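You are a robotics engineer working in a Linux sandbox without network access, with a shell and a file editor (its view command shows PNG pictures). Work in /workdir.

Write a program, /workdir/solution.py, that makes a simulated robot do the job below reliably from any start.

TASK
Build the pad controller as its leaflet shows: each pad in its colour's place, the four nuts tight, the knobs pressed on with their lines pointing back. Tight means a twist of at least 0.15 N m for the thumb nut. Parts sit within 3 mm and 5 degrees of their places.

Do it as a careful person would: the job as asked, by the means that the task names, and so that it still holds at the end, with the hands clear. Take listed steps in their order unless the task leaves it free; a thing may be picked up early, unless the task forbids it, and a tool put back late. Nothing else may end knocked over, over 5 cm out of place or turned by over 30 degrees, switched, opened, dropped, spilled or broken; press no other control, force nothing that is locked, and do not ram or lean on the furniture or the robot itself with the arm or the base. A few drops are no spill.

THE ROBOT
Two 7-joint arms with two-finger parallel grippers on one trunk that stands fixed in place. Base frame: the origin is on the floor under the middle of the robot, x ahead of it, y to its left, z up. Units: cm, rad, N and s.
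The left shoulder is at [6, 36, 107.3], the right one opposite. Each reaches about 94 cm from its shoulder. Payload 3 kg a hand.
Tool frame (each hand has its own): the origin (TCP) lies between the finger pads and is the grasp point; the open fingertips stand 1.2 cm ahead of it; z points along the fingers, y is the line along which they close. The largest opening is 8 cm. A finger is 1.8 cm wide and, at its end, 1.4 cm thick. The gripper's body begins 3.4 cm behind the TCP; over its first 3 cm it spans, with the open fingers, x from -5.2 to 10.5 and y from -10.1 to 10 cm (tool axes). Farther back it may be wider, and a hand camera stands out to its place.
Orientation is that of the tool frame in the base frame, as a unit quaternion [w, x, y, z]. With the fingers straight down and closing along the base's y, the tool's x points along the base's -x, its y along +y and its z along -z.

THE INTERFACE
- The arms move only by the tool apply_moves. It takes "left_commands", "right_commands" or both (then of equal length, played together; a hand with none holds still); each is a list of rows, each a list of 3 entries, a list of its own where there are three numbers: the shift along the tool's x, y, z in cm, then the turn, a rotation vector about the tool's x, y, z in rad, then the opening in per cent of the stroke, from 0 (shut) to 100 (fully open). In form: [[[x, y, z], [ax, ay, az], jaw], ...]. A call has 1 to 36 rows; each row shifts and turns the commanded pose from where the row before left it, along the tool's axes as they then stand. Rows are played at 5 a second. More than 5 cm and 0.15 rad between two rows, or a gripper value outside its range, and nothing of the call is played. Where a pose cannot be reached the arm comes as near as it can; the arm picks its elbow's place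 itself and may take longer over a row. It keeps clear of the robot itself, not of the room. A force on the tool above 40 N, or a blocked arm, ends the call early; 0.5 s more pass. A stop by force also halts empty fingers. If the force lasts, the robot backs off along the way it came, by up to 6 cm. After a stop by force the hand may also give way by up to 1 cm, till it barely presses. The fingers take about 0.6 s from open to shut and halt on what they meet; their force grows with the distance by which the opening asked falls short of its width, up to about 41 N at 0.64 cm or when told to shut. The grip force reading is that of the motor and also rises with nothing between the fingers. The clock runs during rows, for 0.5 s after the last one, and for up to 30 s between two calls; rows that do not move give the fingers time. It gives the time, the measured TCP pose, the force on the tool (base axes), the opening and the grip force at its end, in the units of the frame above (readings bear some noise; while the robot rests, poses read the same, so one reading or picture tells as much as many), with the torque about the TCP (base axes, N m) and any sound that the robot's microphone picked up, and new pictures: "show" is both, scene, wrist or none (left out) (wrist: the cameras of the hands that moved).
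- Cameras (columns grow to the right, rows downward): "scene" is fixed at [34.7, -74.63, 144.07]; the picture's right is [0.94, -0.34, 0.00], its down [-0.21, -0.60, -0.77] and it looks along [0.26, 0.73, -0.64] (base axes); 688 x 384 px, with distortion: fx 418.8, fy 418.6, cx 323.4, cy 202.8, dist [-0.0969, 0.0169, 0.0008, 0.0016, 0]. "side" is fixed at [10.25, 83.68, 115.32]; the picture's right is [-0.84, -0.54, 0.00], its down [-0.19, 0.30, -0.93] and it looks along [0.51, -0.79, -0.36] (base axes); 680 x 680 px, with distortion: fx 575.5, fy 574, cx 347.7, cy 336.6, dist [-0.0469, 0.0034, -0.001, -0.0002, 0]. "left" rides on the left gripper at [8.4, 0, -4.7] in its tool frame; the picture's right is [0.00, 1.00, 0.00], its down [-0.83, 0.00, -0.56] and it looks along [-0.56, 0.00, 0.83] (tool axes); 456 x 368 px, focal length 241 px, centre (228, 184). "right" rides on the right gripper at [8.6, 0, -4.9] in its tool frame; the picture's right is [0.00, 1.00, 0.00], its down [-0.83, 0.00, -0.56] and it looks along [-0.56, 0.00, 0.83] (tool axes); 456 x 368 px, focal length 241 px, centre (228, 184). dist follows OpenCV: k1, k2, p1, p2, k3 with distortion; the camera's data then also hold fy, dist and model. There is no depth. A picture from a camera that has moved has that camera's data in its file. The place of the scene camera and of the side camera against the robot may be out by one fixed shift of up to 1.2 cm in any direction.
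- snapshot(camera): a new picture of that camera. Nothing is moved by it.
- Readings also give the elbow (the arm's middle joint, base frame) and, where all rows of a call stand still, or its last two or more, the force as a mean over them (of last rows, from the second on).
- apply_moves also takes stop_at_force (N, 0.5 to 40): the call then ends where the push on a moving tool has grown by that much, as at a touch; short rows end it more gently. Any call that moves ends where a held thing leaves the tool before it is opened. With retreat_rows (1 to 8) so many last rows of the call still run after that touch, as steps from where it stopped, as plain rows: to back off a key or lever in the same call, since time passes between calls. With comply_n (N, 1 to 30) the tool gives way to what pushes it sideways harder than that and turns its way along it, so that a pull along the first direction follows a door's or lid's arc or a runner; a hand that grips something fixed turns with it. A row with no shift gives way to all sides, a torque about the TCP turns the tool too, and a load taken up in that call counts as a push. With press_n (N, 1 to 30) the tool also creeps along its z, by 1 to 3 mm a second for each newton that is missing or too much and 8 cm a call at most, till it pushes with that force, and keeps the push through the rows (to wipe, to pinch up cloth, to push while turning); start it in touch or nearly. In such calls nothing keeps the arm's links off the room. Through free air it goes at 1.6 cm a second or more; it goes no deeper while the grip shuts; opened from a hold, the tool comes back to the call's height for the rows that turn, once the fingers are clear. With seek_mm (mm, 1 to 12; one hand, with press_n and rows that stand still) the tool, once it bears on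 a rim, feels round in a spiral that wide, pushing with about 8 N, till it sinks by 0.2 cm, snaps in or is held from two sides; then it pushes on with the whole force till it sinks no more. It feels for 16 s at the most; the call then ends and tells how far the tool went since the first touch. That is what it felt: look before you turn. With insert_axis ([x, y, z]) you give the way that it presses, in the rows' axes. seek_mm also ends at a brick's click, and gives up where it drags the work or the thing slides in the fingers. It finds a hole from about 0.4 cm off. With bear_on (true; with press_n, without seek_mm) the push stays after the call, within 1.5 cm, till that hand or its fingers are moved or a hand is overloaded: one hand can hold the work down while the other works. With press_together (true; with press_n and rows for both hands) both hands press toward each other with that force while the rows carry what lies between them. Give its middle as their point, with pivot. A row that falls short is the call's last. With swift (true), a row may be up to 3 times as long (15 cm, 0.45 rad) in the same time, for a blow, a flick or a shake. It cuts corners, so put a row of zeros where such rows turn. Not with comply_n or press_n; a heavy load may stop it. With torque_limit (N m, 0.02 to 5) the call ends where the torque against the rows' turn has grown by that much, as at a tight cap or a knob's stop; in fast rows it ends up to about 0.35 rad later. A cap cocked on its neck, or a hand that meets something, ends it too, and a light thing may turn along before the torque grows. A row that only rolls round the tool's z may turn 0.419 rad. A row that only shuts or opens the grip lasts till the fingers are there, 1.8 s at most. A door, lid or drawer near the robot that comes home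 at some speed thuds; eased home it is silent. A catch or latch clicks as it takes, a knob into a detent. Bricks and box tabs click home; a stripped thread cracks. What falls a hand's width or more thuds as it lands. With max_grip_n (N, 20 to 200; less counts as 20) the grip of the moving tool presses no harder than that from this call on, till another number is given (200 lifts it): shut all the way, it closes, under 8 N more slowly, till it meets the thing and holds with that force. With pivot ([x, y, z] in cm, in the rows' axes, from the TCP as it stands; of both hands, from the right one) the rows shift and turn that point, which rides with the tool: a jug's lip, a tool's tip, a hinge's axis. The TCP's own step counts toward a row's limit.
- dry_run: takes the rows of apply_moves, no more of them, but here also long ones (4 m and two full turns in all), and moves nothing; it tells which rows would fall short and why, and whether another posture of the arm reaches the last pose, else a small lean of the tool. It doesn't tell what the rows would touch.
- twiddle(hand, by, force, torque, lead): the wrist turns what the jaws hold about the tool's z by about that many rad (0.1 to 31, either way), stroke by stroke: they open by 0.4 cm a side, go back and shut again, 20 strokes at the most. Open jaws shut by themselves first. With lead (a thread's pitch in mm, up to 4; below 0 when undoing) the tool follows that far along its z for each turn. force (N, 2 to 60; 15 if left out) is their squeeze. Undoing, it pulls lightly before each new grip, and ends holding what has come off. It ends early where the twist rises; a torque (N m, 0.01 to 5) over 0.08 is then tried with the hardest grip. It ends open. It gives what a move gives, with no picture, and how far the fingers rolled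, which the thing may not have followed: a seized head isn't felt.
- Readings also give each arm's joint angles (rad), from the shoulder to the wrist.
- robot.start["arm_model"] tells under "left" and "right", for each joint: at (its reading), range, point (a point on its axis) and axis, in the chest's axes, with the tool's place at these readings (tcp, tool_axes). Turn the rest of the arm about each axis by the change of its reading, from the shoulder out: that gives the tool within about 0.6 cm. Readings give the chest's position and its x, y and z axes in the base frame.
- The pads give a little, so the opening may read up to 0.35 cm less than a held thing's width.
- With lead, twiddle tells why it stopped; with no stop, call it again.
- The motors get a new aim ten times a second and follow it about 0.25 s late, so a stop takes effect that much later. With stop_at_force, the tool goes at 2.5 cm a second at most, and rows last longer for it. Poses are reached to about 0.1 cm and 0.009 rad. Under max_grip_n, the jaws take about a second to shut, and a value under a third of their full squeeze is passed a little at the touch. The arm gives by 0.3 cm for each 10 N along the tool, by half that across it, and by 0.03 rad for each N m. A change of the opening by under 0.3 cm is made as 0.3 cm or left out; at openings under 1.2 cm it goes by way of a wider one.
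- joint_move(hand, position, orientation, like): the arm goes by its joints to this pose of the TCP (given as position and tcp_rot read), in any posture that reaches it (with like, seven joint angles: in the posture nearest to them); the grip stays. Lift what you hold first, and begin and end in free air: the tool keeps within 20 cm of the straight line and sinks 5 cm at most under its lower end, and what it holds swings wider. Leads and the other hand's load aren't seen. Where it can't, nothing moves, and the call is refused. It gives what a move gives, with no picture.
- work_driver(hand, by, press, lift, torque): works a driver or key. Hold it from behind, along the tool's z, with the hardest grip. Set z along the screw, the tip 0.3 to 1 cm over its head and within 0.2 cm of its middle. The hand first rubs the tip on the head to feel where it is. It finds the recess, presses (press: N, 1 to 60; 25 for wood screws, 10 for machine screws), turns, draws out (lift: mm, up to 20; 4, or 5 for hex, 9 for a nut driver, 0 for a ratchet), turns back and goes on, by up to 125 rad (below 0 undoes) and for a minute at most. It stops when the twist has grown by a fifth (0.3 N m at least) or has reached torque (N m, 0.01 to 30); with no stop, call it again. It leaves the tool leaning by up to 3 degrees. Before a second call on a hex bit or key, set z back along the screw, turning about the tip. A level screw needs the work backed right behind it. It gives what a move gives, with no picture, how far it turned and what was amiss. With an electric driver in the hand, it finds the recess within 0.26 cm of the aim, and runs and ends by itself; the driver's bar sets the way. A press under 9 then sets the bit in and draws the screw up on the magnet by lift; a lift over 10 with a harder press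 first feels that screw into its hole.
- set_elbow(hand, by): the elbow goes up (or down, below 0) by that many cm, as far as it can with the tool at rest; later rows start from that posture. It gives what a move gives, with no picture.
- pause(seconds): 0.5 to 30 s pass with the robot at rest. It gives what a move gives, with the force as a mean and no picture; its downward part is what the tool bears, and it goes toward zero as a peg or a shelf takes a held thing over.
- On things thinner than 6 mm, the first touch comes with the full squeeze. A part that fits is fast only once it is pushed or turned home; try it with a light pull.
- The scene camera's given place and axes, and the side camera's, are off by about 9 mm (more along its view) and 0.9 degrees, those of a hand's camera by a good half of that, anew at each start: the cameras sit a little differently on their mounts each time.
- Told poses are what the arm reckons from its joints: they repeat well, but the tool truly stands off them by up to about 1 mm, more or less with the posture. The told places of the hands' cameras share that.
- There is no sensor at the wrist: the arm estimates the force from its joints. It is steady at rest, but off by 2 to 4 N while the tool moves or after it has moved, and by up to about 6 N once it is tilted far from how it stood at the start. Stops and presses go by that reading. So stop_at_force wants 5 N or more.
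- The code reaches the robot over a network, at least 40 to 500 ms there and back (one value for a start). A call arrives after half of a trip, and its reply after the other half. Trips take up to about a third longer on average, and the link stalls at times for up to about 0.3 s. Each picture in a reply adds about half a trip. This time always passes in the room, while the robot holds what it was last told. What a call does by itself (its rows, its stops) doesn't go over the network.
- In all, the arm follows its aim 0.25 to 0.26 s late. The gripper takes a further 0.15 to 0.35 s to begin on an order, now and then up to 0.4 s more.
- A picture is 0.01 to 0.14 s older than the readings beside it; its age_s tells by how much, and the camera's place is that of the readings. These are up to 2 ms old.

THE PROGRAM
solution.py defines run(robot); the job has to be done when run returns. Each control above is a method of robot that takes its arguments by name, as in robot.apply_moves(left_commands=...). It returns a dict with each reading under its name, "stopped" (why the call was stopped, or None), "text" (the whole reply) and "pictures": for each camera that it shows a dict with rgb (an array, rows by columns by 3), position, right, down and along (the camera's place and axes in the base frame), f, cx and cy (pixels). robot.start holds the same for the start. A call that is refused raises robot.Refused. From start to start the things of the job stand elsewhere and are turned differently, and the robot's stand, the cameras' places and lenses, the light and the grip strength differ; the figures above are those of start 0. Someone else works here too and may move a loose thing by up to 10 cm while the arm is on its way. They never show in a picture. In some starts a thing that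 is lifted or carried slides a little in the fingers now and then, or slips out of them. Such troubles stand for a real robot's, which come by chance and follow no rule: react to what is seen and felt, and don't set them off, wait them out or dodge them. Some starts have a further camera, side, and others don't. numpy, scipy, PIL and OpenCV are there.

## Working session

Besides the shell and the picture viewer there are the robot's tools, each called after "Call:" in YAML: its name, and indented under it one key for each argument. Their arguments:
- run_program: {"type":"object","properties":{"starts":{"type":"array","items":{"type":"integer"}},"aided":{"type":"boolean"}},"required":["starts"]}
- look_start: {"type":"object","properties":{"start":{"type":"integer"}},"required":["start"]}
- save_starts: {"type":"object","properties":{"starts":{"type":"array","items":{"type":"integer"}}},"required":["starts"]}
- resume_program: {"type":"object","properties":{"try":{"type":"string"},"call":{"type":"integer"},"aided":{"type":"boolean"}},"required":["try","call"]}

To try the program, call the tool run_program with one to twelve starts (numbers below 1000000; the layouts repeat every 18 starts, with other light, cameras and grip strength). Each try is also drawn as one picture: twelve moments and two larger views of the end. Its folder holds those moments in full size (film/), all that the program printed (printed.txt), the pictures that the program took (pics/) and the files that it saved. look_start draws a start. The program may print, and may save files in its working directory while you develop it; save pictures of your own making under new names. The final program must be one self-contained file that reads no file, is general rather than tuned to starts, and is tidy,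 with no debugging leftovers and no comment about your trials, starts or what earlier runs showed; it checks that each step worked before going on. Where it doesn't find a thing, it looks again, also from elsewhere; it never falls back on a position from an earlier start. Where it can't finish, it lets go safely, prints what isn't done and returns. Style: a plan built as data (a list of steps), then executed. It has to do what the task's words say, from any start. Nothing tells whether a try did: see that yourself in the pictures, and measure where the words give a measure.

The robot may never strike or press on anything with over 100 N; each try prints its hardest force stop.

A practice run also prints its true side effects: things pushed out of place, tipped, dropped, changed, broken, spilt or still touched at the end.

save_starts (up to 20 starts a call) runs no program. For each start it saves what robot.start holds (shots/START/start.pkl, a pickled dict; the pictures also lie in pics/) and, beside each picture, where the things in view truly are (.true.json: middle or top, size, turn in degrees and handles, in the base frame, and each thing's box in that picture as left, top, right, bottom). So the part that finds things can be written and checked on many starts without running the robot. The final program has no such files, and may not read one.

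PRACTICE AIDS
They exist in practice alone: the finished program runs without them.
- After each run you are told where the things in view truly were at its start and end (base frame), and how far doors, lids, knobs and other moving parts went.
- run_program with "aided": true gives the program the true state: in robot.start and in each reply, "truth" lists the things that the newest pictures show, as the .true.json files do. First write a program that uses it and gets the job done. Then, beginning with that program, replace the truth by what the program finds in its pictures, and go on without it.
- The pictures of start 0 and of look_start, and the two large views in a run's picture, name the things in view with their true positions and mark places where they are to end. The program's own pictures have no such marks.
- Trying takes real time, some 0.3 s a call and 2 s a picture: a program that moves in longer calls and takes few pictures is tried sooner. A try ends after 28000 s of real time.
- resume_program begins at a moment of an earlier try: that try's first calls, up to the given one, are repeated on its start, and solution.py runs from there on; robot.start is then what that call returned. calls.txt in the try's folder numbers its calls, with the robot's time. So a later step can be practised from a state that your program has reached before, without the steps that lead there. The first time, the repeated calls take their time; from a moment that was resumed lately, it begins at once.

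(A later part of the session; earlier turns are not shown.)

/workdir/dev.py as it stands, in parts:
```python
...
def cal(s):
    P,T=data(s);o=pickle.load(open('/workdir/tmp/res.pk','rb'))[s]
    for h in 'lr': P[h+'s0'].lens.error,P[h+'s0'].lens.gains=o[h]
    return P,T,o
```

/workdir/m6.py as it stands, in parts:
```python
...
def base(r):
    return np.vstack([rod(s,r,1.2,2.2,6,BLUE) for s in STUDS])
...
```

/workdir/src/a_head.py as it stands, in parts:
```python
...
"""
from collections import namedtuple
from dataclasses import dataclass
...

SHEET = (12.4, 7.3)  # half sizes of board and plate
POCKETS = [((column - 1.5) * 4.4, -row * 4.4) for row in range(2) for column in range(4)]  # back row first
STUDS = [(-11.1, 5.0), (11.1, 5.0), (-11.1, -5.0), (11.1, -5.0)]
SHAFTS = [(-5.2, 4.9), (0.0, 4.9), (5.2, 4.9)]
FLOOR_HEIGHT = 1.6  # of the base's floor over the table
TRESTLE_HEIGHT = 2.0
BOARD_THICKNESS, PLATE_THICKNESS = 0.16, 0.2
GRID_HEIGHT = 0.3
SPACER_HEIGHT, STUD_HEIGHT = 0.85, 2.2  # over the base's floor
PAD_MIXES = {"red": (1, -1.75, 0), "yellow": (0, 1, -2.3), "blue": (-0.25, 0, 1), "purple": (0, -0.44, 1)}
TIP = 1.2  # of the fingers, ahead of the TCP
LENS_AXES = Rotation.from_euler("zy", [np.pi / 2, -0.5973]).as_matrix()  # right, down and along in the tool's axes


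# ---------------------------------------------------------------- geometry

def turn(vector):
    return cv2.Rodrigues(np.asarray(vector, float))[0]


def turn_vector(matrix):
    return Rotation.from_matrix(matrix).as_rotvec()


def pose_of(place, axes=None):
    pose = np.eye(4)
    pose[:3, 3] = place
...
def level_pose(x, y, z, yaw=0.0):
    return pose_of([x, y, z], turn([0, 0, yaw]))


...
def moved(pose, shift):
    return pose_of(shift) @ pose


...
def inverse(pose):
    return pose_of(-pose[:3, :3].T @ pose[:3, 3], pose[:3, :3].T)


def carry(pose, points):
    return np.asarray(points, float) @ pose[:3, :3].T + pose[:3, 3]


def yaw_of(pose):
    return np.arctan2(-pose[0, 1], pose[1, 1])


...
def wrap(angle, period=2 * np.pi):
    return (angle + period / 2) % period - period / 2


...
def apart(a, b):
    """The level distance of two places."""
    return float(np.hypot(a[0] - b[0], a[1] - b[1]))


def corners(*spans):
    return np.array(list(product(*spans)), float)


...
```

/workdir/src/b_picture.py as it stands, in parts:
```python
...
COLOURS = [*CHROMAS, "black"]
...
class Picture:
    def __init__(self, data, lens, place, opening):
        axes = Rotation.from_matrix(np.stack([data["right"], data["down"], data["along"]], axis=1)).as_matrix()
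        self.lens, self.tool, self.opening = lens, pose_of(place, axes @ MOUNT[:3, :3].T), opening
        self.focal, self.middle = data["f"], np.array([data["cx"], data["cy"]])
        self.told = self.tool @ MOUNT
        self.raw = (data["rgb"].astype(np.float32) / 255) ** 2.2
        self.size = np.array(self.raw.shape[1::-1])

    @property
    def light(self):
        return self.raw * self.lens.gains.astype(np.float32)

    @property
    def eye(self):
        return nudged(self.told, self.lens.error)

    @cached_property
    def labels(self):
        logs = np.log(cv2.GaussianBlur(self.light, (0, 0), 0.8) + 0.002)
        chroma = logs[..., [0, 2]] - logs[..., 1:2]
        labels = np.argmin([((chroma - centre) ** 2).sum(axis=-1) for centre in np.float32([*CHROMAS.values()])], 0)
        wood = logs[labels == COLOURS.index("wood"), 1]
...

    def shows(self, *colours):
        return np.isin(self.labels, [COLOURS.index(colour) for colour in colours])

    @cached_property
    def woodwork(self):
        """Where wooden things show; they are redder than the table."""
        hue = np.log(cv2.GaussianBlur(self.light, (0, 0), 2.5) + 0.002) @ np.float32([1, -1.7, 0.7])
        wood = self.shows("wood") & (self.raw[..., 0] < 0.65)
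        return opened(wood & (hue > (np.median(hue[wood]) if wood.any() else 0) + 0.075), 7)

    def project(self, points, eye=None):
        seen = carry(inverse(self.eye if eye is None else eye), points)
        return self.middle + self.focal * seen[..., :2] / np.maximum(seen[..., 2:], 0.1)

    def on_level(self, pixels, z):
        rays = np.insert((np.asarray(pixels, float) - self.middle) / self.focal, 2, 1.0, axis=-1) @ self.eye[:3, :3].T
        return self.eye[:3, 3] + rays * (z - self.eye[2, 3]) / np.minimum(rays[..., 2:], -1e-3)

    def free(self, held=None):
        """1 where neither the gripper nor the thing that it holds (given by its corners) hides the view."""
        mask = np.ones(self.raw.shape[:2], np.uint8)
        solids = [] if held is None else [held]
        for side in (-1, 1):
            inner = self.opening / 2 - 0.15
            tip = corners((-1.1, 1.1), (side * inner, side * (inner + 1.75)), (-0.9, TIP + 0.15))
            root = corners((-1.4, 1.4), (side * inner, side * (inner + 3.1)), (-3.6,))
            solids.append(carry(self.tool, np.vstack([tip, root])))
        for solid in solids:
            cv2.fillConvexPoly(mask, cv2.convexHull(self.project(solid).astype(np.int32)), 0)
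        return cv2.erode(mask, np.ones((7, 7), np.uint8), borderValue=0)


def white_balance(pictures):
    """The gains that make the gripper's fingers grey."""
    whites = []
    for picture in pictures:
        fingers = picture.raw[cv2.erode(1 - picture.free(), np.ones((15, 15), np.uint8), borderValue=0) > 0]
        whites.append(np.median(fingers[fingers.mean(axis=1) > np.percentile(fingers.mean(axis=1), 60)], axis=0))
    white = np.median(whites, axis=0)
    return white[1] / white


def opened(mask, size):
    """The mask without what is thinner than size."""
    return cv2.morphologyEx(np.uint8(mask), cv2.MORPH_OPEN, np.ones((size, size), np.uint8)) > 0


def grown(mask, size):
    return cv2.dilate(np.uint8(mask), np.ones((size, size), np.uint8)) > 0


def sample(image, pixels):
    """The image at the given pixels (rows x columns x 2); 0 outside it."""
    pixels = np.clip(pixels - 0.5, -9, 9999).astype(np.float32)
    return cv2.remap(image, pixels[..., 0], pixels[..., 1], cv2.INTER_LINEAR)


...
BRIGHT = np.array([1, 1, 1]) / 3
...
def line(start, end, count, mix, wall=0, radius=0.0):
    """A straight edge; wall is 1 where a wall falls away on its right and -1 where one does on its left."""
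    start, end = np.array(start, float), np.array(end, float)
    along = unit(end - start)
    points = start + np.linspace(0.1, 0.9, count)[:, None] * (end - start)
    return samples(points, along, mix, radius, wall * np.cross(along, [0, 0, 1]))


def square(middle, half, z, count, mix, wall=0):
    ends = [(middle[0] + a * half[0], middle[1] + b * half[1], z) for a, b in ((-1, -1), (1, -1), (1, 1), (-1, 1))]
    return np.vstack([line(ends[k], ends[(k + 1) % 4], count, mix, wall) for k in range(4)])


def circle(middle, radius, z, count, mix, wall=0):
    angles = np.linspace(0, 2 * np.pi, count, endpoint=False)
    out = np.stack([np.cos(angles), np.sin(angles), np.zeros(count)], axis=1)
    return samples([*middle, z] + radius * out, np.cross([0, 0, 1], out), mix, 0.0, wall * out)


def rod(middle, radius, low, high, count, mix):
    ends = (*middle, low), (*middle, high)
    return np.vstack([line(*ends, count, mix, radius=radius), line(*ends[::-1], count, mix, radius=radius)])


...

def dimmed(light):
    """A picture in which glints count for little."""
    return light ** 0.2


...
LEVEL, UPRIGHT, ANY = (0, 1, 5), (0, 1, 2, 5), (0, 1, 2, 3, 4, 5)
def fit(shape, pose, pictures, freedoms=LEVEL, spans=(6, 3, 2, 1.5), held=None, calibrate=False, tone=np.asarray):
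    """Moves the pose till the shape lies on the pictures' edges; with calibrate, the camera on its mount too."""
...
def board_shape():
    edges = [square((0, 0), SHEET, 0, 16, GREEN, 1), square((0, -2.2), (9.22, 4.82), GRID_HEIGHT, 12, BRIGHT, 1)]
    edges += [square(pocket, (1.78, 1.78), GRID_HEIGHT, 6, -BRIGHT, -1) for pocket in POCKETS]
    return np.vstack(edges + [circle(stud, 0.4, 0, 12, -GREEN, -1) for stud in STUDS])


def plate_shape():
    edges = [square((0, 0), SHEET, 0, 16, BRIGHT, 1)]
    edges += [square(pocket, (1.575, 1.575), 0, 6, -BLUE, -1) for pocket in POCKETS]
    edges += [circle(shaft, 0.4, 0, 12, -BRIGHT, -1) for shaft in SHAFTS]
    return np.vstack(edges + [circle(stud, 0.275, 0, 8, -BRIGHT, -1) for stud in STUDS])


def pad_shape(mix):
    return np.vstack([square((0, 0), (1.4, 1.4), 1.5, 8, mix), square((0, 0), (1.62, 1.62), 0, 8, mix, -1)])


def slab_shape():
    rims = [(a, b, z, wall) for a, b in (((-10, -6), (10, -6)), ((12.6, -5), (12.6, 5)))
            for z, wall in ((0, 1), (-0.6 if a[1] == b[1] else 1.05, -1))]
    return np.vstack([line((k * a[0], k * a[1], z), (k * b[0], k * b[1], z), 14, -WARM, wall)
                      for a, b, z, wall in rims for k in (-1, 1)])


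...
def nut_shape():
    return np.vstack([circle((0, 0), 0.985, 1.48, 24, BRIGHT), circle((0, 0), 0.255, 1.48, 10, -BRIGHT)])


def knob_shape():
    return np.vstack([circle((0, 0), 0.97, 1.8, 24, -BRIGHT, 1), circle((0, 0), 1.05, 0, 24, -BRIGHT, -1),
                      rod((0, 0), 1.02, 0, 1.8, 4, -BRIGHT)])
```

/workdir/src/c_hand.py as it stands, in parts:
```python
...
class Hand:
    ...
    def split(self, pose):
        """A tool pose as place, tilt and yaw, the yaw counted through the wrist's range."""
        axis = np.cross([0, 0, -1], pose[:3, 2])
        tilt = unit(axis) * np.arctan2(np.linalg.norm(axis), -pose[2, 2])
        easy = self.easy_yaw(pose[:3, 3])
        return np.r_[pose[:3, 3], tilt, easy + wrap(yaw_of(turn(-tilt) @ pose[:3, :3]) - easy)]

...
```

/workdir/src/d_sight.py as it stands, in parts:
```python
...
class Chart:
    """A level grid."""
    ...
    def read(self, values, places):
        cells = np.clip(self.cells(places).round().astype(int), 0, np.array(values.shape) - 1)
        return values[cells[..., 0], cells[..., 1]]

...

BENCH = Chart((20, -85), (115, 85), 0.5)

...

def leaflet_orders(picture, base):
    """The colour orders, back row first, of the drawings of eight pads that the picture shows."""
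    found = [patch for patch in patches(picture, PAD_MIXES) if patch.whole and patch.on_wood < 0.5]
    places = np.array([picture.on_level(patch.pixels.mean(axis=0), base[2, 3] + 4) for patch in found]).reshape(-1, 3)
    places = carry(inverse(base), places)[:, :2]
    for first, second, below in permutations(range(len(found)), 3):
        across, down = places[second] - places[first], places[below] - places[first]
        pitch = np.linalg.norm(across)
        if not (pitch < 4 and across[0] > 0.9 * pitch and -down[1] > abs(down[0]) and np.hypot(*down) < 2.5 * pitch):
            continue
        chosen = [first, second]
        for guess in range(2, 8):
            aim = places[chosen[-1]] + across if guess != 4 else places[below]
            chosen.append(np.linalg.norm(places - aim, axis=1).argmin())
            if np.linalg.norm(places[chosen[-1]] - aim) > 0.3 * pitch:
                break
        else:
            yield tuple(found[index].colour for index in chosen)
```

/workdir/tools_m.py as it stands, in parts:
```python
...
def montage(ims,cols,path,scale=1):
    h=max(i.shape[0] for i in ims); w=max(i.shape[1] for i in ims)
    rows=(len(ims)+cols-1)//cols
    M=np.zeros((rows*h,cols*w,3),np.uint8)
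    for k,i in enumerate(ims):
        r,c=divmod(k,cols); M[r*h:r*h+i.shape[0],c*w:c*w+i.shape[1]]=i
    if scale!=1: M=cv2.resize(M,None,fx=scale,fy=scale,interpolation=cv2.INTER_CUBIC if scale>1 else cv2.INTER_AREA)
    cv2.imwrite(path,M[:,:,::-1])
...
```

```bash
cd /workdir; python - <<'E'
s=open('src/a_head.py').read()
a=s.index('SHEET = ');b=s.index('# ---------------------------------------------------------------- geometry')
s=s[:a]+'''SHEET = (12.4, 7.3)  # half sizes of board and plate
POCKETS = [((column - 1.5) * 4.4, -row * 4.4) for row in range(2) for column in range(4)]  # back row first
STUDS = [(-11.1, 5.0), (11.1, 5.0), (-11.1, -5.0), (11.1, -5.0)]
SHAFTS = [(-5.2, 4.9), (0.0, 4.9), (5.2, 4.9)]
TRESTLE_HEIGHT, FLOOR_HEIGHT = 2.0, 1.6  # over the table
THICKNESS = {"board": 0.16, "plate": 0.2}
SEAT = {"board": 0.16, "plate": 1.1}  # of their top faces over the base's floor, once they are in place
GRID_HEIGHT = 0.3
BLOCKS = {  # what is solid: middle, half sizes and top
    "base": [((0, 0), (12.6, 6.0), 0), ((-13, 0), (0.45, 7.3), 1.05), ((13, 0), (0.45, 7.3), 1.05),
             *((stud, (0.4, 0.4), 2.3) for stud in STUDS)],
    "board": [((0, 0), SHEET, GRID_HEIGHT), *((shaft, (0.6, 0.6), 2.4) for shaft in SHAFTS)],
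    "plate": [((0, 0), SHEET, 0)],
}
PAD_MIXES = {"red": (1, -1.75, 0), "yellow": (0, 1, -2.3), "blue": (-0.25, 0, 1), "purple": (0, -0.44, 1)}

Kind = namedtuple("Kind", "radius height width areas")  # width: in the grip; areas: least and most seen from above
KINDS = {"nut": Kind(0.985, 1.5, 1.9, (1.8, 6.4)), "knob": Kind(1.05, 1.8, 1.87, (1.5, 6.4)),
         **{colour: Kind(1.62, 1.5, 2.85, (6.5, 17)) for colour in PAD_MIXES}}

TABLE = 74.0  # each hand's heights are corrected so that the table top lies here
TIP = 1.2  # of the fingers, ahead of the TCP
LENS_AXES = Rotation.from_euler("zy", [np.pi / 2, -0.5973]).as_matrix()  # right, down and along in the tool's axes


'''+s[b:]
s=s.replace("from collections import namedtuple","from collections import Counter, namedtuple")
s=s.replace('''def corners(*spans):''','''def around(count):
    return np.linspace(0, 2 * np.pi, count, endpoint=False)


def corners(*spans):''')
s=s.replace('''MOUNT = ''','''def box(middle, half, low, high):
    return corners(*((centre - size, centre + size) for centre, size in zip(middle, half)), (low, high))


MOUNT = ''')
open('src/a_head.py','w').write(s)

s=open('src/b_picture.py').read()
s=s.replace("        self.told = self.tool @ MOUNT\n","")
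s=s.replace('''    @property
    def eye(self):''','''    @property
    def told(self):
        return self.tool @ MOUNT

    @property
    def eye(self):''')
s=s.replace("angles = np.linspace(0, 2 * np.pi, count, endpoint=False)","angles = around(count)")
s=s.replace('''    def shows(self, *colours):
        return np.isin(self.labels, [COLOURS.index(colour) for colour in colours])
''','''    def shows(self, *colours):
        return np.isin(self.labels, [COLOURS.index(colour) for colour in colours])

    def cover(self, solids):
        """Where convex solids, each given by its corners, show in the picture."""
        mask = np.zeros(self.raw.shape[:2], np.uint8)
        for solid in solids:
            if carry(inverse(self.eye), solid)[:, 2].min() > 0.5:
                cv2.fillConvexPoly(mask, cv2.convexHull(self.project(solid).astype(np.int32)), 1)
        return mask > 0
''')
a=s.index('        mask = np.ones(self.raw.shape[:2], np.uint8)\n        solids');b=s.index('def white_balance')
s=s[:a]+'''        solids = [] if held is None else [held]
        for side in (-1, 1):
            inner = self.opening / 2 - 0.15
            tip = corners((-1.1, 1.1), (side * inner, side * (inner + 1.75)), (-0.9, TIP + 0.15))
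            root = corners((-1.4, 1.4), (side * inner, side * (inner + 3.1)), (-3.6,))
            solids.append(carry(self.tool, np.vstack([tip, root])))
        return cv2.erode(np.uint8(~self.cover(solids)), np.ones((7, 7), np.uint8), borderValue=0)


'''+s[b:]
a=s.index('def pad_shape');b=s.index('def slab_shape')
s=s[:a]+'''def pad_shape(colour):
    mix = PAD_MIXES[colour]
    shape = np.vstack([square((0, 0), (1.4, 1.4), 1.5, 8, mix, 1), square((0, 0), (1.62, 1.62), 0, 8, mix, -1)])
    shape[:, 9] = np.repeat([0.15, -0.15], 32)  # its sides slope
    return shape


'''+s[b:]
a=s.index('def knob_shape')
s=s[:a]+'''def knob_shape():
    return np.vstack([circle((0, 0), 0.96, 1.78, 24, -BRIGHT, 1), circle((0, 0), 1.06, 0, 24, -BRIGHT, -1),
                      rod((0, 0), 1.01, 0, 1.78, 4, -BRIGHT), line((0.095, 0.2, 1.84), (0.095, 0.95, 1.84), 6, BRIGHT),
                      line((-0.095, 0.95, 1.84), (-0.095, 0.2, 1.84), 6, BRIGHT)])


SHAPES = {"board": board_shape(), "plate": plate_shape(), "nut": nut_shape(), "knob": knob_shape(),
          **{colour: pad_shape(colour) for colour in PAD_MIXES}}


'''
s=s.replace('''def dimmed(light):''','''def softened(light):
    """A picture in which dark things have edges as clear as bright ones."""
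    return light ** 0.45


def dimmed(light):''')
open('src/b_picture.py','w').write(s)

s=open('src/d_sight.py').read()
s=s.replace("BENCH = Chart((20, -85), (115, 85), 0.5)","BENCH = Chart((20, -85), (115, 85), 0.25)")
a=s.index('Patch = ')
s=s[:a]+'''def leaflet_orders(picture, base):
    """The colour orders, back row first, of the drawings of eight pads that the picture shows."""
    colours, pixels = [], []
    for colour in PAD_MIXES:
        _, _, sizes, middles = cv2.connectedComponentsWithStats(np.uint8(picture.shows(colour)) * picture.free())
        pixels += [middle for middle, size in zip(middles[1:], sizes[1:, cv2.CC_STAT_AREA]) if size >= 4]
        colours += [colour] * (len(pixels) - len(colours))
    places = carry(inverse(base), picture.on_level(np.reshape(pixels, (-1, 2)), base[2, 3] + 4))[:, :2]
    for first in places:
        for across, down in permutations([step for step in places - first if 0 < np.linalg.norm(step) < 4.5], 2):
            pitch = np.linalg.norm(across)
            if across[0] < 0.9 * pitch or -down[1] < abs(down[0]):
                continue
            chosen = []
            for start in (first, first + down):
                for column in range(4):
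                    misses = np.linalg.norm(places - (places[chosen[-1]] + across if column else start), axis=1)
                    chosen.append(misses.argmin() if misses.min() < 0.3 * pitch else -1)
            if min(chosen) >= 0:
                yield tuple(colours[index] for index in chosen)


@dataclass(eq=False)
class Part:
    """A nut, a knob or a pad, which goes by its colour."""
    name: str
    pose: np.ndarray
    doubts: int = 0

    @property
    def place(self):
        return carry(self.pose, [0, 0, KINDS[self.name].height / 2])

    def solid(self, margin=0.0):
        radius, height = KINDS[self.name].radius + margin, KINDS[self.name].height + margin
        if self.name in PAD_MIXES:
            return carry(self.pose, box((0, 0), (radius, radius), 0, height))
        return carry(self.pose, [(radius * np.cos(a), radius * np.sin(a), z) for a in around(12) for z in (0, height)])


def part_masks(picture):
    """For each kind of part, where its colour shows."""
    green = cv2.GaussianBlur(picture.light[..., 1], (0, 0), 0.8)
    glints = green > 1.9 * cv2.morphologyEx(cv2.blur(green, (7, 7)), cv2.MORPH_OPEN, np.ones((41, 41), np.uint8))
    golden = picture.shows("brass", "yellow")
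    masks = {name: picture.shows(name) for name in PAD_MIXES}
    masks.update(yellow=golden, nut=golden | glints & picture.shows("white", "wood"), knob=picture.shows("black"))
    return {name: opened(mask, 3) if name in PAD_MIXES else ~opened(~opened(mask, 3), 7) for name, mask in masks.items()}


def line_yaw(picture, pose):
    """The yaw that a knob at this pose has, going by the white line on its top."""
    yaws, radii = around(120)[:, None], np.linspace(0.3, 0.85, 8)
    points = np.stack([-radii * np.sin(yaws), radii * np.cos(yaws), 1.84 + 0 * radii * yaws], axis=-1)
    return yaw_of(pose) + yaws[sample(picture.light, picture.project(carry(pose, points))).mean(axis=(1, 2)).argmax(), 0]


def fit_part(part, pictures, spans=(6, 4, 3, 2, 1.5)):
    """Fits a part that stands upright."""
    shape, pose = SHAPES[part.name], part.pose
    if part.name in PAD_MIXES:
        return fit(shape, pose, pictures, LEVEL, spans)
    if part.name == "nut":
        return fit(shape, pose, pictures, (0, 1), spans)
    pose = fit(shape[:-12], pose, pictures, (0, 1), spans, tone=softened).pose
    return fit(shape, level_pose(*pose[:3, 3], line_yaw(pictures[-1], pose)), pictures, LEVEL, (2, 1.5), tone=softened)


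'''
open('src/d_sight.py','w').write(s)
E
cat > src/e_scene.py <<'E'
# ---------------------------------------------------------------- what is known of the table

class Scene:
    def __init__(self):
        self.poses = {}  # of base, board and plate
        self.laid = []  # the sheets that lie on the base
        self.mounted = {}  # the small parts in their places, by their places in the kit
        self.loose = []
        self.bare = np.zeros(BENCH.places.shape[:2], bool)  # where the table was last seen to be empty
        self.tall = ~self.bare  # where other people's things may stand that are higher than the kit's

    def set_pose(self, name, pose):
        """Takes note of a pose, and moves along what is assembled with that thing."""
        assembly = ["base", *self.laid]
        if name in assembly and name in self.poses:
            change = pose @ inverse(self.poses[name])
            change = level_pose(*(pose[:2, 3] - turn([0, 0, yaw_of(change)])[:2, :2] @ self.poses[name][:2, 3]), 0,
                                yaw_of(change))
            self.poses.update({other: change @ self.poses[other] for other in assembly})
            for part in self.mounted.values():
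                part.pose = change @ part.pose
        self.poses[name] = pose

    def seat_of(self, name):
        return moved(self.poses["base"], [0, 0, SEAT[name]])

    def solids(self, without=None):
        """The base and the sheets as convex solids."""
        return [carry(pose, box(middle, half, -FLOOR_HEIGHT if name == "base" else -0.2, top))
                for name, pose in self.poses.items() if name != without for middle, half, top in BLOCKS[name]]

    def ground(self, place):
        """The height at which a small part would lie at this place."""
        return max([TABLE] + [pose[2, 3] for name, pose in self.poses.items()
                              if (abs(carry(inverse(pose), [*place[:2], pose[2, 3]])[:2]) < SHEET).all()])

    def sightings(self, picture):
        """The loose parts that the picture shows in full, taken to stand upright."""
        free = (picture.free() > 0) & ~picture.cover(part.solid(0.15) for part in self.mounted.values())
        known = picture.shows("wood", "brass", "orange") | picture.cover(self.solids())
        rim = grown(picture.free() == 0, 3)
        for name, mask in part_masks(picture).items():
            for contour in cv2.findContours(np.uint8(mask & free), cv2.RETR_EXTERNAL, cv2.CHAIN_APPROX_NONE)[0]:
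                pixels, kind = contour[:, 0] + 0.5, KINDS[name]
                if len(pixels) < 16 or cv2.contourArea(contour) < 0.75 * cv2.contourArea(cv2.convexHull(contour)):
                    continue
                ground = self.ground(picture.on_level(pixels.mean(axis=0), TABLE + 2))
                outline = np.float32(picture.on_level(pixels, ground + 0.55 * kind.height)[:, :2])
                (x, y), sizes, angle = cv2.minAreaRect(outline)
                if not (kind.areas[0] < cv2.contourArea(outline) < kind.areas[1] and max(sizes) < 2 * min(sizes)):
                    continue
                inside = cv2.fillPoly(np.zeros(mask.shape, np.uint8), [contour], 1) > 0
                if not rim[inside].any() and known[grown(inside, 13) & ~grown(inside, 7)].mean() > 0.5:
                    doubts = int(ground > TABLE) + int(mask[inside].mean() < 0.95)
                    yield Part(name, level_pose(x, y, ground, np.radians(angle)), doubts)

    def note(self, pictures):
        """Brings the loose parts and the maps up to date with pictures from above."""
        fresh, bare, in_view = [], False, False
        for picture in pictures:
            parts = list(self.sightings(picture))
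            fresh += [(np.linalg.norm(part.place - picture.eye[:3, 3]), part) for part in parts]
            free, low = picture.free(), picture.shows("wood", "brass", "orange") & ~picture.woodwork
            solids = self.solids() + [part.solid(0.4) for part in [*parts, *self.mounted.values()]]
            low = ~grown(opened(~(low | grown(picture.cover(solids), 7)), 3), 3)
            self.tall &= sample(low * free, BENCH.pixels(picture, TABLE + 3.5)) == 0
            pixels = BENCH.pixels(picture, TABLE + 0.6)
            near = np.linalg.norm(BENCH.places - picture.eye[:2, 3], axis=-1) < picture.eye[2, 3] - TABLE
            in_view |= near & (sample(free, pixels) > 0)
            bare |= near & (sample((picture.shows("wood") & ~picture.woodwork) * free, pixels) > 0)
        self.bare = np.where(in_view, ~opened(~bare, 2), self.bare)
        inner = BENCH.clearance(~in_view)
        earlier, self.loose = [part for part in self.loose if BENCH.read(inner, part.place) < 3.5], []
        for part in [part for _, part in sorted(fresh, key=lambda pair: pair[0])] + earlier:
            if all(other.name != part.name or apart(other.place, part.place) > 1.7 for other in self.loose):
                self.loose.append(part)

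    def relief(self, without=None):
        """How high things stand, leaving out one part or sheet."""
        heights = np.where(self.bare, 0, TRESTLE_HEIGHT)
        if isinstance(without, Part):
            heights[BENCH.outline(without.solid(0.45))] = 0
        parts = [part for part in [*self.loose, *self.mounted.values()] if part is not without and not part.doubts]
        for solid in self.solids(without) + [part.solid() for part in parts]:
            heights = np.maximum(heights, BENCH.outline(solid) * (solid[:, 2].max() - TABLE))
        heights[opened(self.tall, 6)] = 28
        return Relief(heights)


class Relief:
    def __init__(self, heights):
        self.heights, self.distances = heights, {}

    def clearance(self, points):
        """For each point, how far it is from anything that reaches its height; below 0 inside."""
        heights = points[..., 2] - TABLE
        levels = np.floor(np.clip(heights, 0, 6) / 0.25) * 0.25
        clearance = np.where(heights < 0.1, 3 * (heights - 0.6), 99.0)
        for level in np.unique(levels):
            if level not in self.distances:
                taken = self.heights > level
                self.distances[level] = BENCH.clearance(taken) - BENCH.clearance(~taken) - BENCH.step / 2
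            here = (levels == level) & (heights < self.heights.max())
            clearance[here] = np.minimum(clearance[here], BENCH.read(self.distances[level], points[here]))
        return clearance

    def crowding(self, poses, opening, load=None, headroom=0.0):
        """For each tool pose, by how many cm the gripper and its load come nearer to things than they should."""
        flank = [(0, TIP), (1.4, TIP), (1.5, 0.2), (1.6, -0.9), (2.3, -2.2)]
        fingers = [(x, side * (opening / 2 + out), z) for x in (-0.9, 0, 0.9) for side in (-1, 1) for out, z in flank]
        bar = corners((-5, -1, 3.5), np.linspace(-10, 10, 9), (-3.4, -10))
        body = np.vstack([bar, corners((6, 8.5, 10.5), (-2, 2), (-3.4, -7.5)), corners((-5, 5), (-5, 5), (-17, -26))])
        groups = [(fingers, 0.6, 0), (body, 1.8, 0.5)] + ([] if load is None else [(load, 0.6, 0)])
        return np.maximum(0, np.max([
            margin - self.clearance(np.stack([carry(pose, points) for pose in poses]) - [0, 0, sag + headroom]).min(1)
            for points, margin, sag in groups], axis=0))


E
cat > t3.py <<'E'
from dev import *
import time
ims=[]
for s in range(18,36):
    P,T,o=cal(s);C=Counter();t0=time.time()
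    S=Scene();S.poses={n:o[n] for n in ('base','board','plate')}
    pics=[p for t,p in P.items() if t[1]=='s' or t[2]=='0']
    for p in pics:
        for od in leaflet_orders(p,o['base']): C[''.join(c[0] for c in od)]+=1
    t1=time.time();S.note(pics);t2=time.time()
    ex=[];used=set()
    for q in S.loose:
        d,i=min([(apart(t['centre'],q.place),i) for i,t in enumerate(T) if q.name in t['name']],default=(99,0))
        if d<.8: used.add(i);ex+=[f'DOUBT {q.name}'] if q.doubts else []
        elif q.doubts<1 or S.ground(q.place)==TABLE: ex.append(f'{q.name[:3]}({q.place[0]:.0f},{q.place[1]:.0f})'+'?'*q.doubts)
    print(s%18,dict(C),'missed',[(t['name'],t['centre']) for i,t in enumerate(T) if i not in used and t['size'][0]<9],*ex,sum(S.ground(q.place)>TABLE for q in S.loose),f'{t1-t0:.1f} {t2-t1:.1f}')
    if s in (20,23,30,33,35,31):
        H=S.relief().heights;ims.append(cv2.applyColorMap(np.uint8(np.clip(H/6,0,1)*255),cv2.COLORMAP_JET)[::-1,::-1,::-1])
montage(ims,2,'tmp/m1.png',1.2)
E
python t3.py
```

```text
0 {'yppbryrb': 4} missed [] nut(54,20) kno(92,36) nut(54,-52) blu(55,-57)? nut(69,43) nut(76,-54) kno(103,-22) 4 0.3 0.9
1 {'yppbryrb': 5} missed [] kno(60,32) nut(48,-28) nut(43,16) nut(59,7) nut(50,-14) blu(50,-72) 2 0.2 0.9
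2 {'yppbryrb': 5} missed [] kno(75,15) nut(38,15) nut(45,-24) 3 0.3 1.0
3 {'yppbryrb': 5} missed [] kno(68,33) nut(68,31) nut(43,-15) nut(37,-15) blu(44,-67) 1 0.3 1.1
4 {} missed [('thumb nut', [54.9, -24.8, 74.7])] nut(54,-24) kno(94,33) nut(60,-3) nut(56,22) nut(56,31) nut(59,-56) blu(59,-62) 2 0.3 1.2
5 {'yppbryrb': 1} missed [] kno(90,35) nut(75,-48) nut(39,-15) blu(60,-57) nut(33,2) nut(69,15) nut(60,-14) kno(105,-39) 5 0.2 1.0
6 {'yppbryrb': 3} missed [] kno(72,40) nut(62,37) blu(59,-62) kno(85,-13) 4 0.2 0.9
7 {'yppbryrb': 2} missed [] kno(77,39) nut(65,38) nut(70,5) nut(66,-13) nut(69,-8) blu(59,-62) nut(80,40) 4 0.3 0.9
8 {'yppbryrb': 3} missed [] kno(69,33) nut(53,25) nut(63,-67) blu(55,-72) yel(66,-73)? 4 0.3 1.1
9 {'yppbryrb': 4} missed [] kno(81,31) nut(60,33) nut(55,-20) blu(55,-72) 6 0.3 0.7
10 {'yppbryrb': 5} missed [] kno(81,40) kno(40,24) yel(38,-14) nut(61,-13) nut(47,-6) blu(49,-62)? nut(65,-55) kno(85,-15) 4 0.2 0.7
11 {'yppbryrb': 5} missed [] kno(75,30) nut(64,-5) nut(33,-17) nut(42,25) kno(37,-57) blu(55,-72) kno(97,-60) 4 0.2 0.7
12 {'yppbryrb': 2} missed [] kno(78,44) nut(66,-12) blu(54,-62)? nut(58,8) nut(79,20) 4 0.2 0.9
13 {'yppbryrb': 6} missed [] kno(73,33) nut(41,22) nut(37,6) blu(44,-67) nut(42,-13) nut(39,-17) 3 0.2 0.6
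14 {'yppbryrb': 3} missed [] nut(63,33) yel(39,-14) nut(59,5) blu(49,-67) kno(90,33) nut(97,-15) 4 0.2 0.7
15 {'yppbryrb': 1} missed [] nut(69,23) kno(89,20) nut(68,-72) 4 0.2 1.0
16 {'yppbryrb': 5} missed [] kno(86,31) nut(60,-14) nut(60,38) yel(39,16) nut(64,-54) blu(49,-62)? 4 0.3 0.9
17 {'yppbryrb': 2} missed [] nut(67,27) kno(84,28) nut(62,-23) nut(33,3) blu(59,-72) 4 0.2 0.7
```

View /workdir/tmp/m1.png

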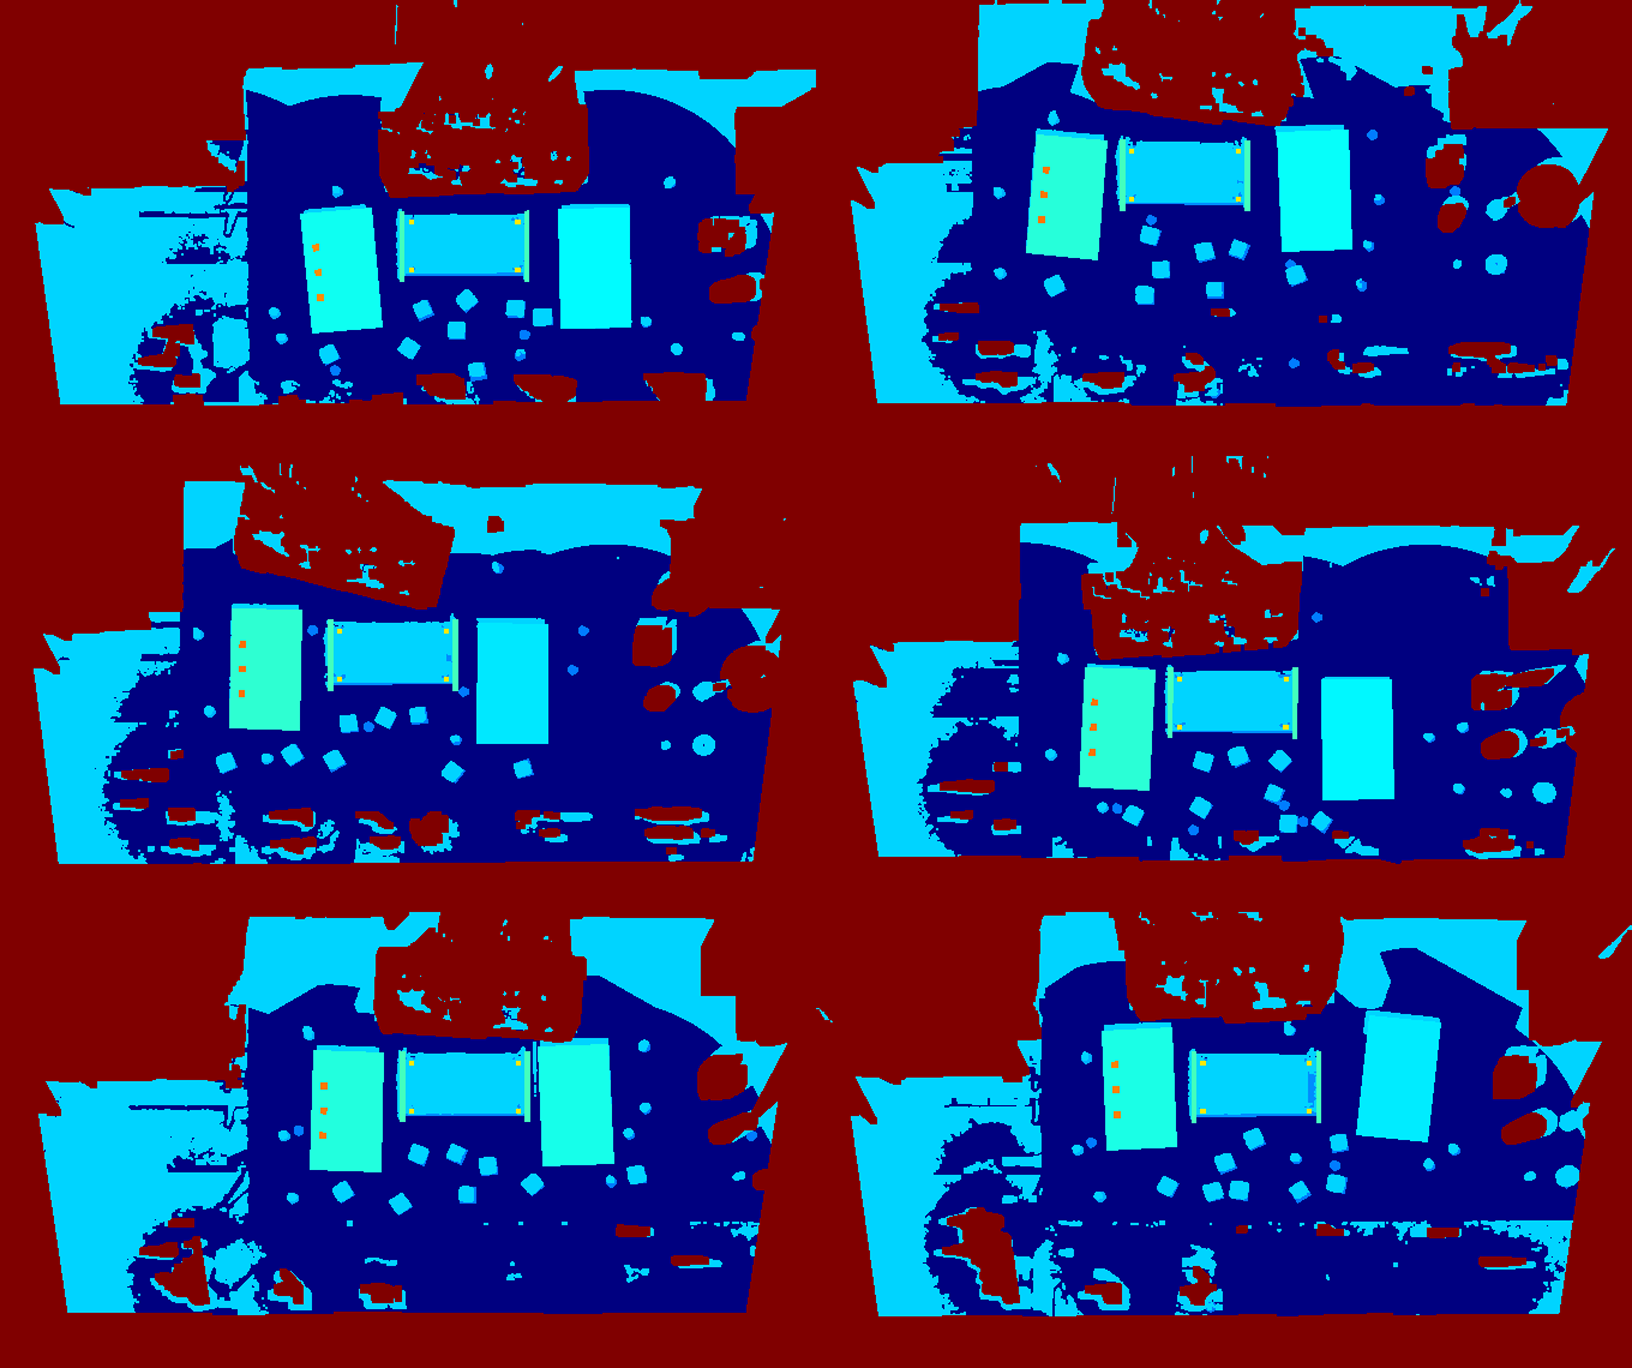

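```bash
cd /workdir; python - <<'E'
s=open('src/d_sight.py').read()
s=s.replace("""    glints = green > 1.9 * cv2.morphologyEx(cv2.blur(green, (7, 7)), cv2.MORPH_OPEN, np.ones((41, 41), np.uint8))
""","""    glints = green > 2.0 * (cv2.medianBlur(np.uint8(200 * np.sqrt(green.clip(0, 1.6))), 61) / 200) ** 2
""")
open('src/d_sight.py','w').write(s)
E
cat > t4.py <<'E'
from dev import *
from collections import defaultdict
st=defaultdict(list)
for s in range(18,36):
    P,T,o=cal(s)
    S=Scene();S.poses={n:o[n] for n in ('base','board','plate')};fl=[]
    for tag,p in P.items():
        if not(tag[1]=='s' or tag[2]=='0'): continue
        for q in S.sightings(p):
            f=fit_part(q,[p],(4,3,2,1.5))
            d,i=min([(apart(t['centre'],q.place),i) for i,t in enumerate(T) if q.name in t['name']],default=(99,0))
            k=q.name if q.name not in PAD_MIXES else 'pad'
            if d<1.2:
                per=np.pi/2 if k=='pad' else 2*np.pi
                st[k].append((f.share,apart(T[i]['centre'],f.pose[:3,3]),abs(np.degrees(wrap(yaw_of(f.pose)-np.radians(T[i]['yaw']),per))),q.doubts))
            elif not(k=='knob' and q.place[1]>14 and S.ground(q.place)==TABLE): fl.append(f'{q.name[:3]}({q.place[0]:.0f},{q.place[1]:.0f}){f.share:.1f}'+'?'*q.doubts)
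    print(s%18,*[x for x in fl if float(x.split(')')[1][:3])>=.5],len(fl))
for k,v in st.items(): print(k,len(v));print(np.percentile(v,[0,3,10,50,90,97,100],axis=0).round(2).T)
E
python t4.py
```

```text
0 kno(63,37)0.5? blu(55,-57)0.6? 9
1 kno(72,23)0.5? blu(50,-72)0.5 10
2 12
3 7
4 blu(59,-62)0.7 nut(72,-66)0.5 10
5 blu(60,-57)0.8 20
6 blu(59,-62)0.6 12
7 blu(59,-62)0.6 12
8 blu(55,-72)0.5 nut(69,-77)0.5 14
9 kno(71,18)0.5? kno(67,18)0.5? blu(55,-72)0.5 11
10 11
11 blu(55,-72)0.6 16
12 blu(54,-62)0.6? 10
13 blu(44,-67)0.5 13
14 blu(49,-67)0.6 nut(63,-72)0.6 13
15 kno(78,17)0.5? 11
16 blu(49,-62)0.5? 14
17 13
pad 432
[[ 0.41  0.5   0.59  0.81  1.    1.    1.  ]
 [ 0.    0.02  0.04  0.11  0.24  0.31  0.48]
 [ 0.    0.06  0.17  0.73  2.47  4.33 20.23]
 [ 0.    0.    0.    0.    0.    0.    0.  ]]
knob 121
[[0.68 0.74 0.82 0.93 1.   1.   1.  ]
 [0.01 0.02 0.04 0.1  0.2  0.26 0.37]
 [0.02 0.1  0.31 1.27 3.08 4.46 5.54]
 [0.   0.   0.   0.   0.   0.   0.  ]]
nut 226
[[  0.59   0.67   0.79   1.     1.     1.     1.  ]
 [  0.01   0.02   0.04   0.1    0.19   0.26   0.38]
 [  0.04   4.29  15.64  79.96 160.74 171.67 177.49]
 [  0.     0.     0.     0.     0.     0.     0.  ]]
```

```bash
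cd /workdir; ls runs/020_start30/pics | head -12; head -5 runs/020_start30/calls.txt | cut -c1-200; cat runs/020_start30/pics/$(ls runs/020_start30/pics | grep json | tail -1) | head -c 600; df -h . | tail -1; du -sh runs
```

```text
000_left.json
000_left.png
000_right.json
000_right.png
000_scene.json
000_scene.png
000_side.json
000_side.png
005_left.json
005_left.png
007_left.json
007_left.png
1 1.6 s apply_moves
2 4.2 s apply_moves
3 5.9 s apply_moves
4 6.7 s apply_moves
5 9.1 s apply_moves
{"position": [58.86, -22.27, 87.0], "right": [-0.0045, 1.0, 0.0025], "down": [0.826, 0.0022, 0.5636], "along": [0.5636, 0.0045, -0.826], "f": 240.7, "cx": 228.0, "cy": 184.0, "age_s": 0.038}/dev/vda        252G  2.3G   79G   3% /
747M	runs
```

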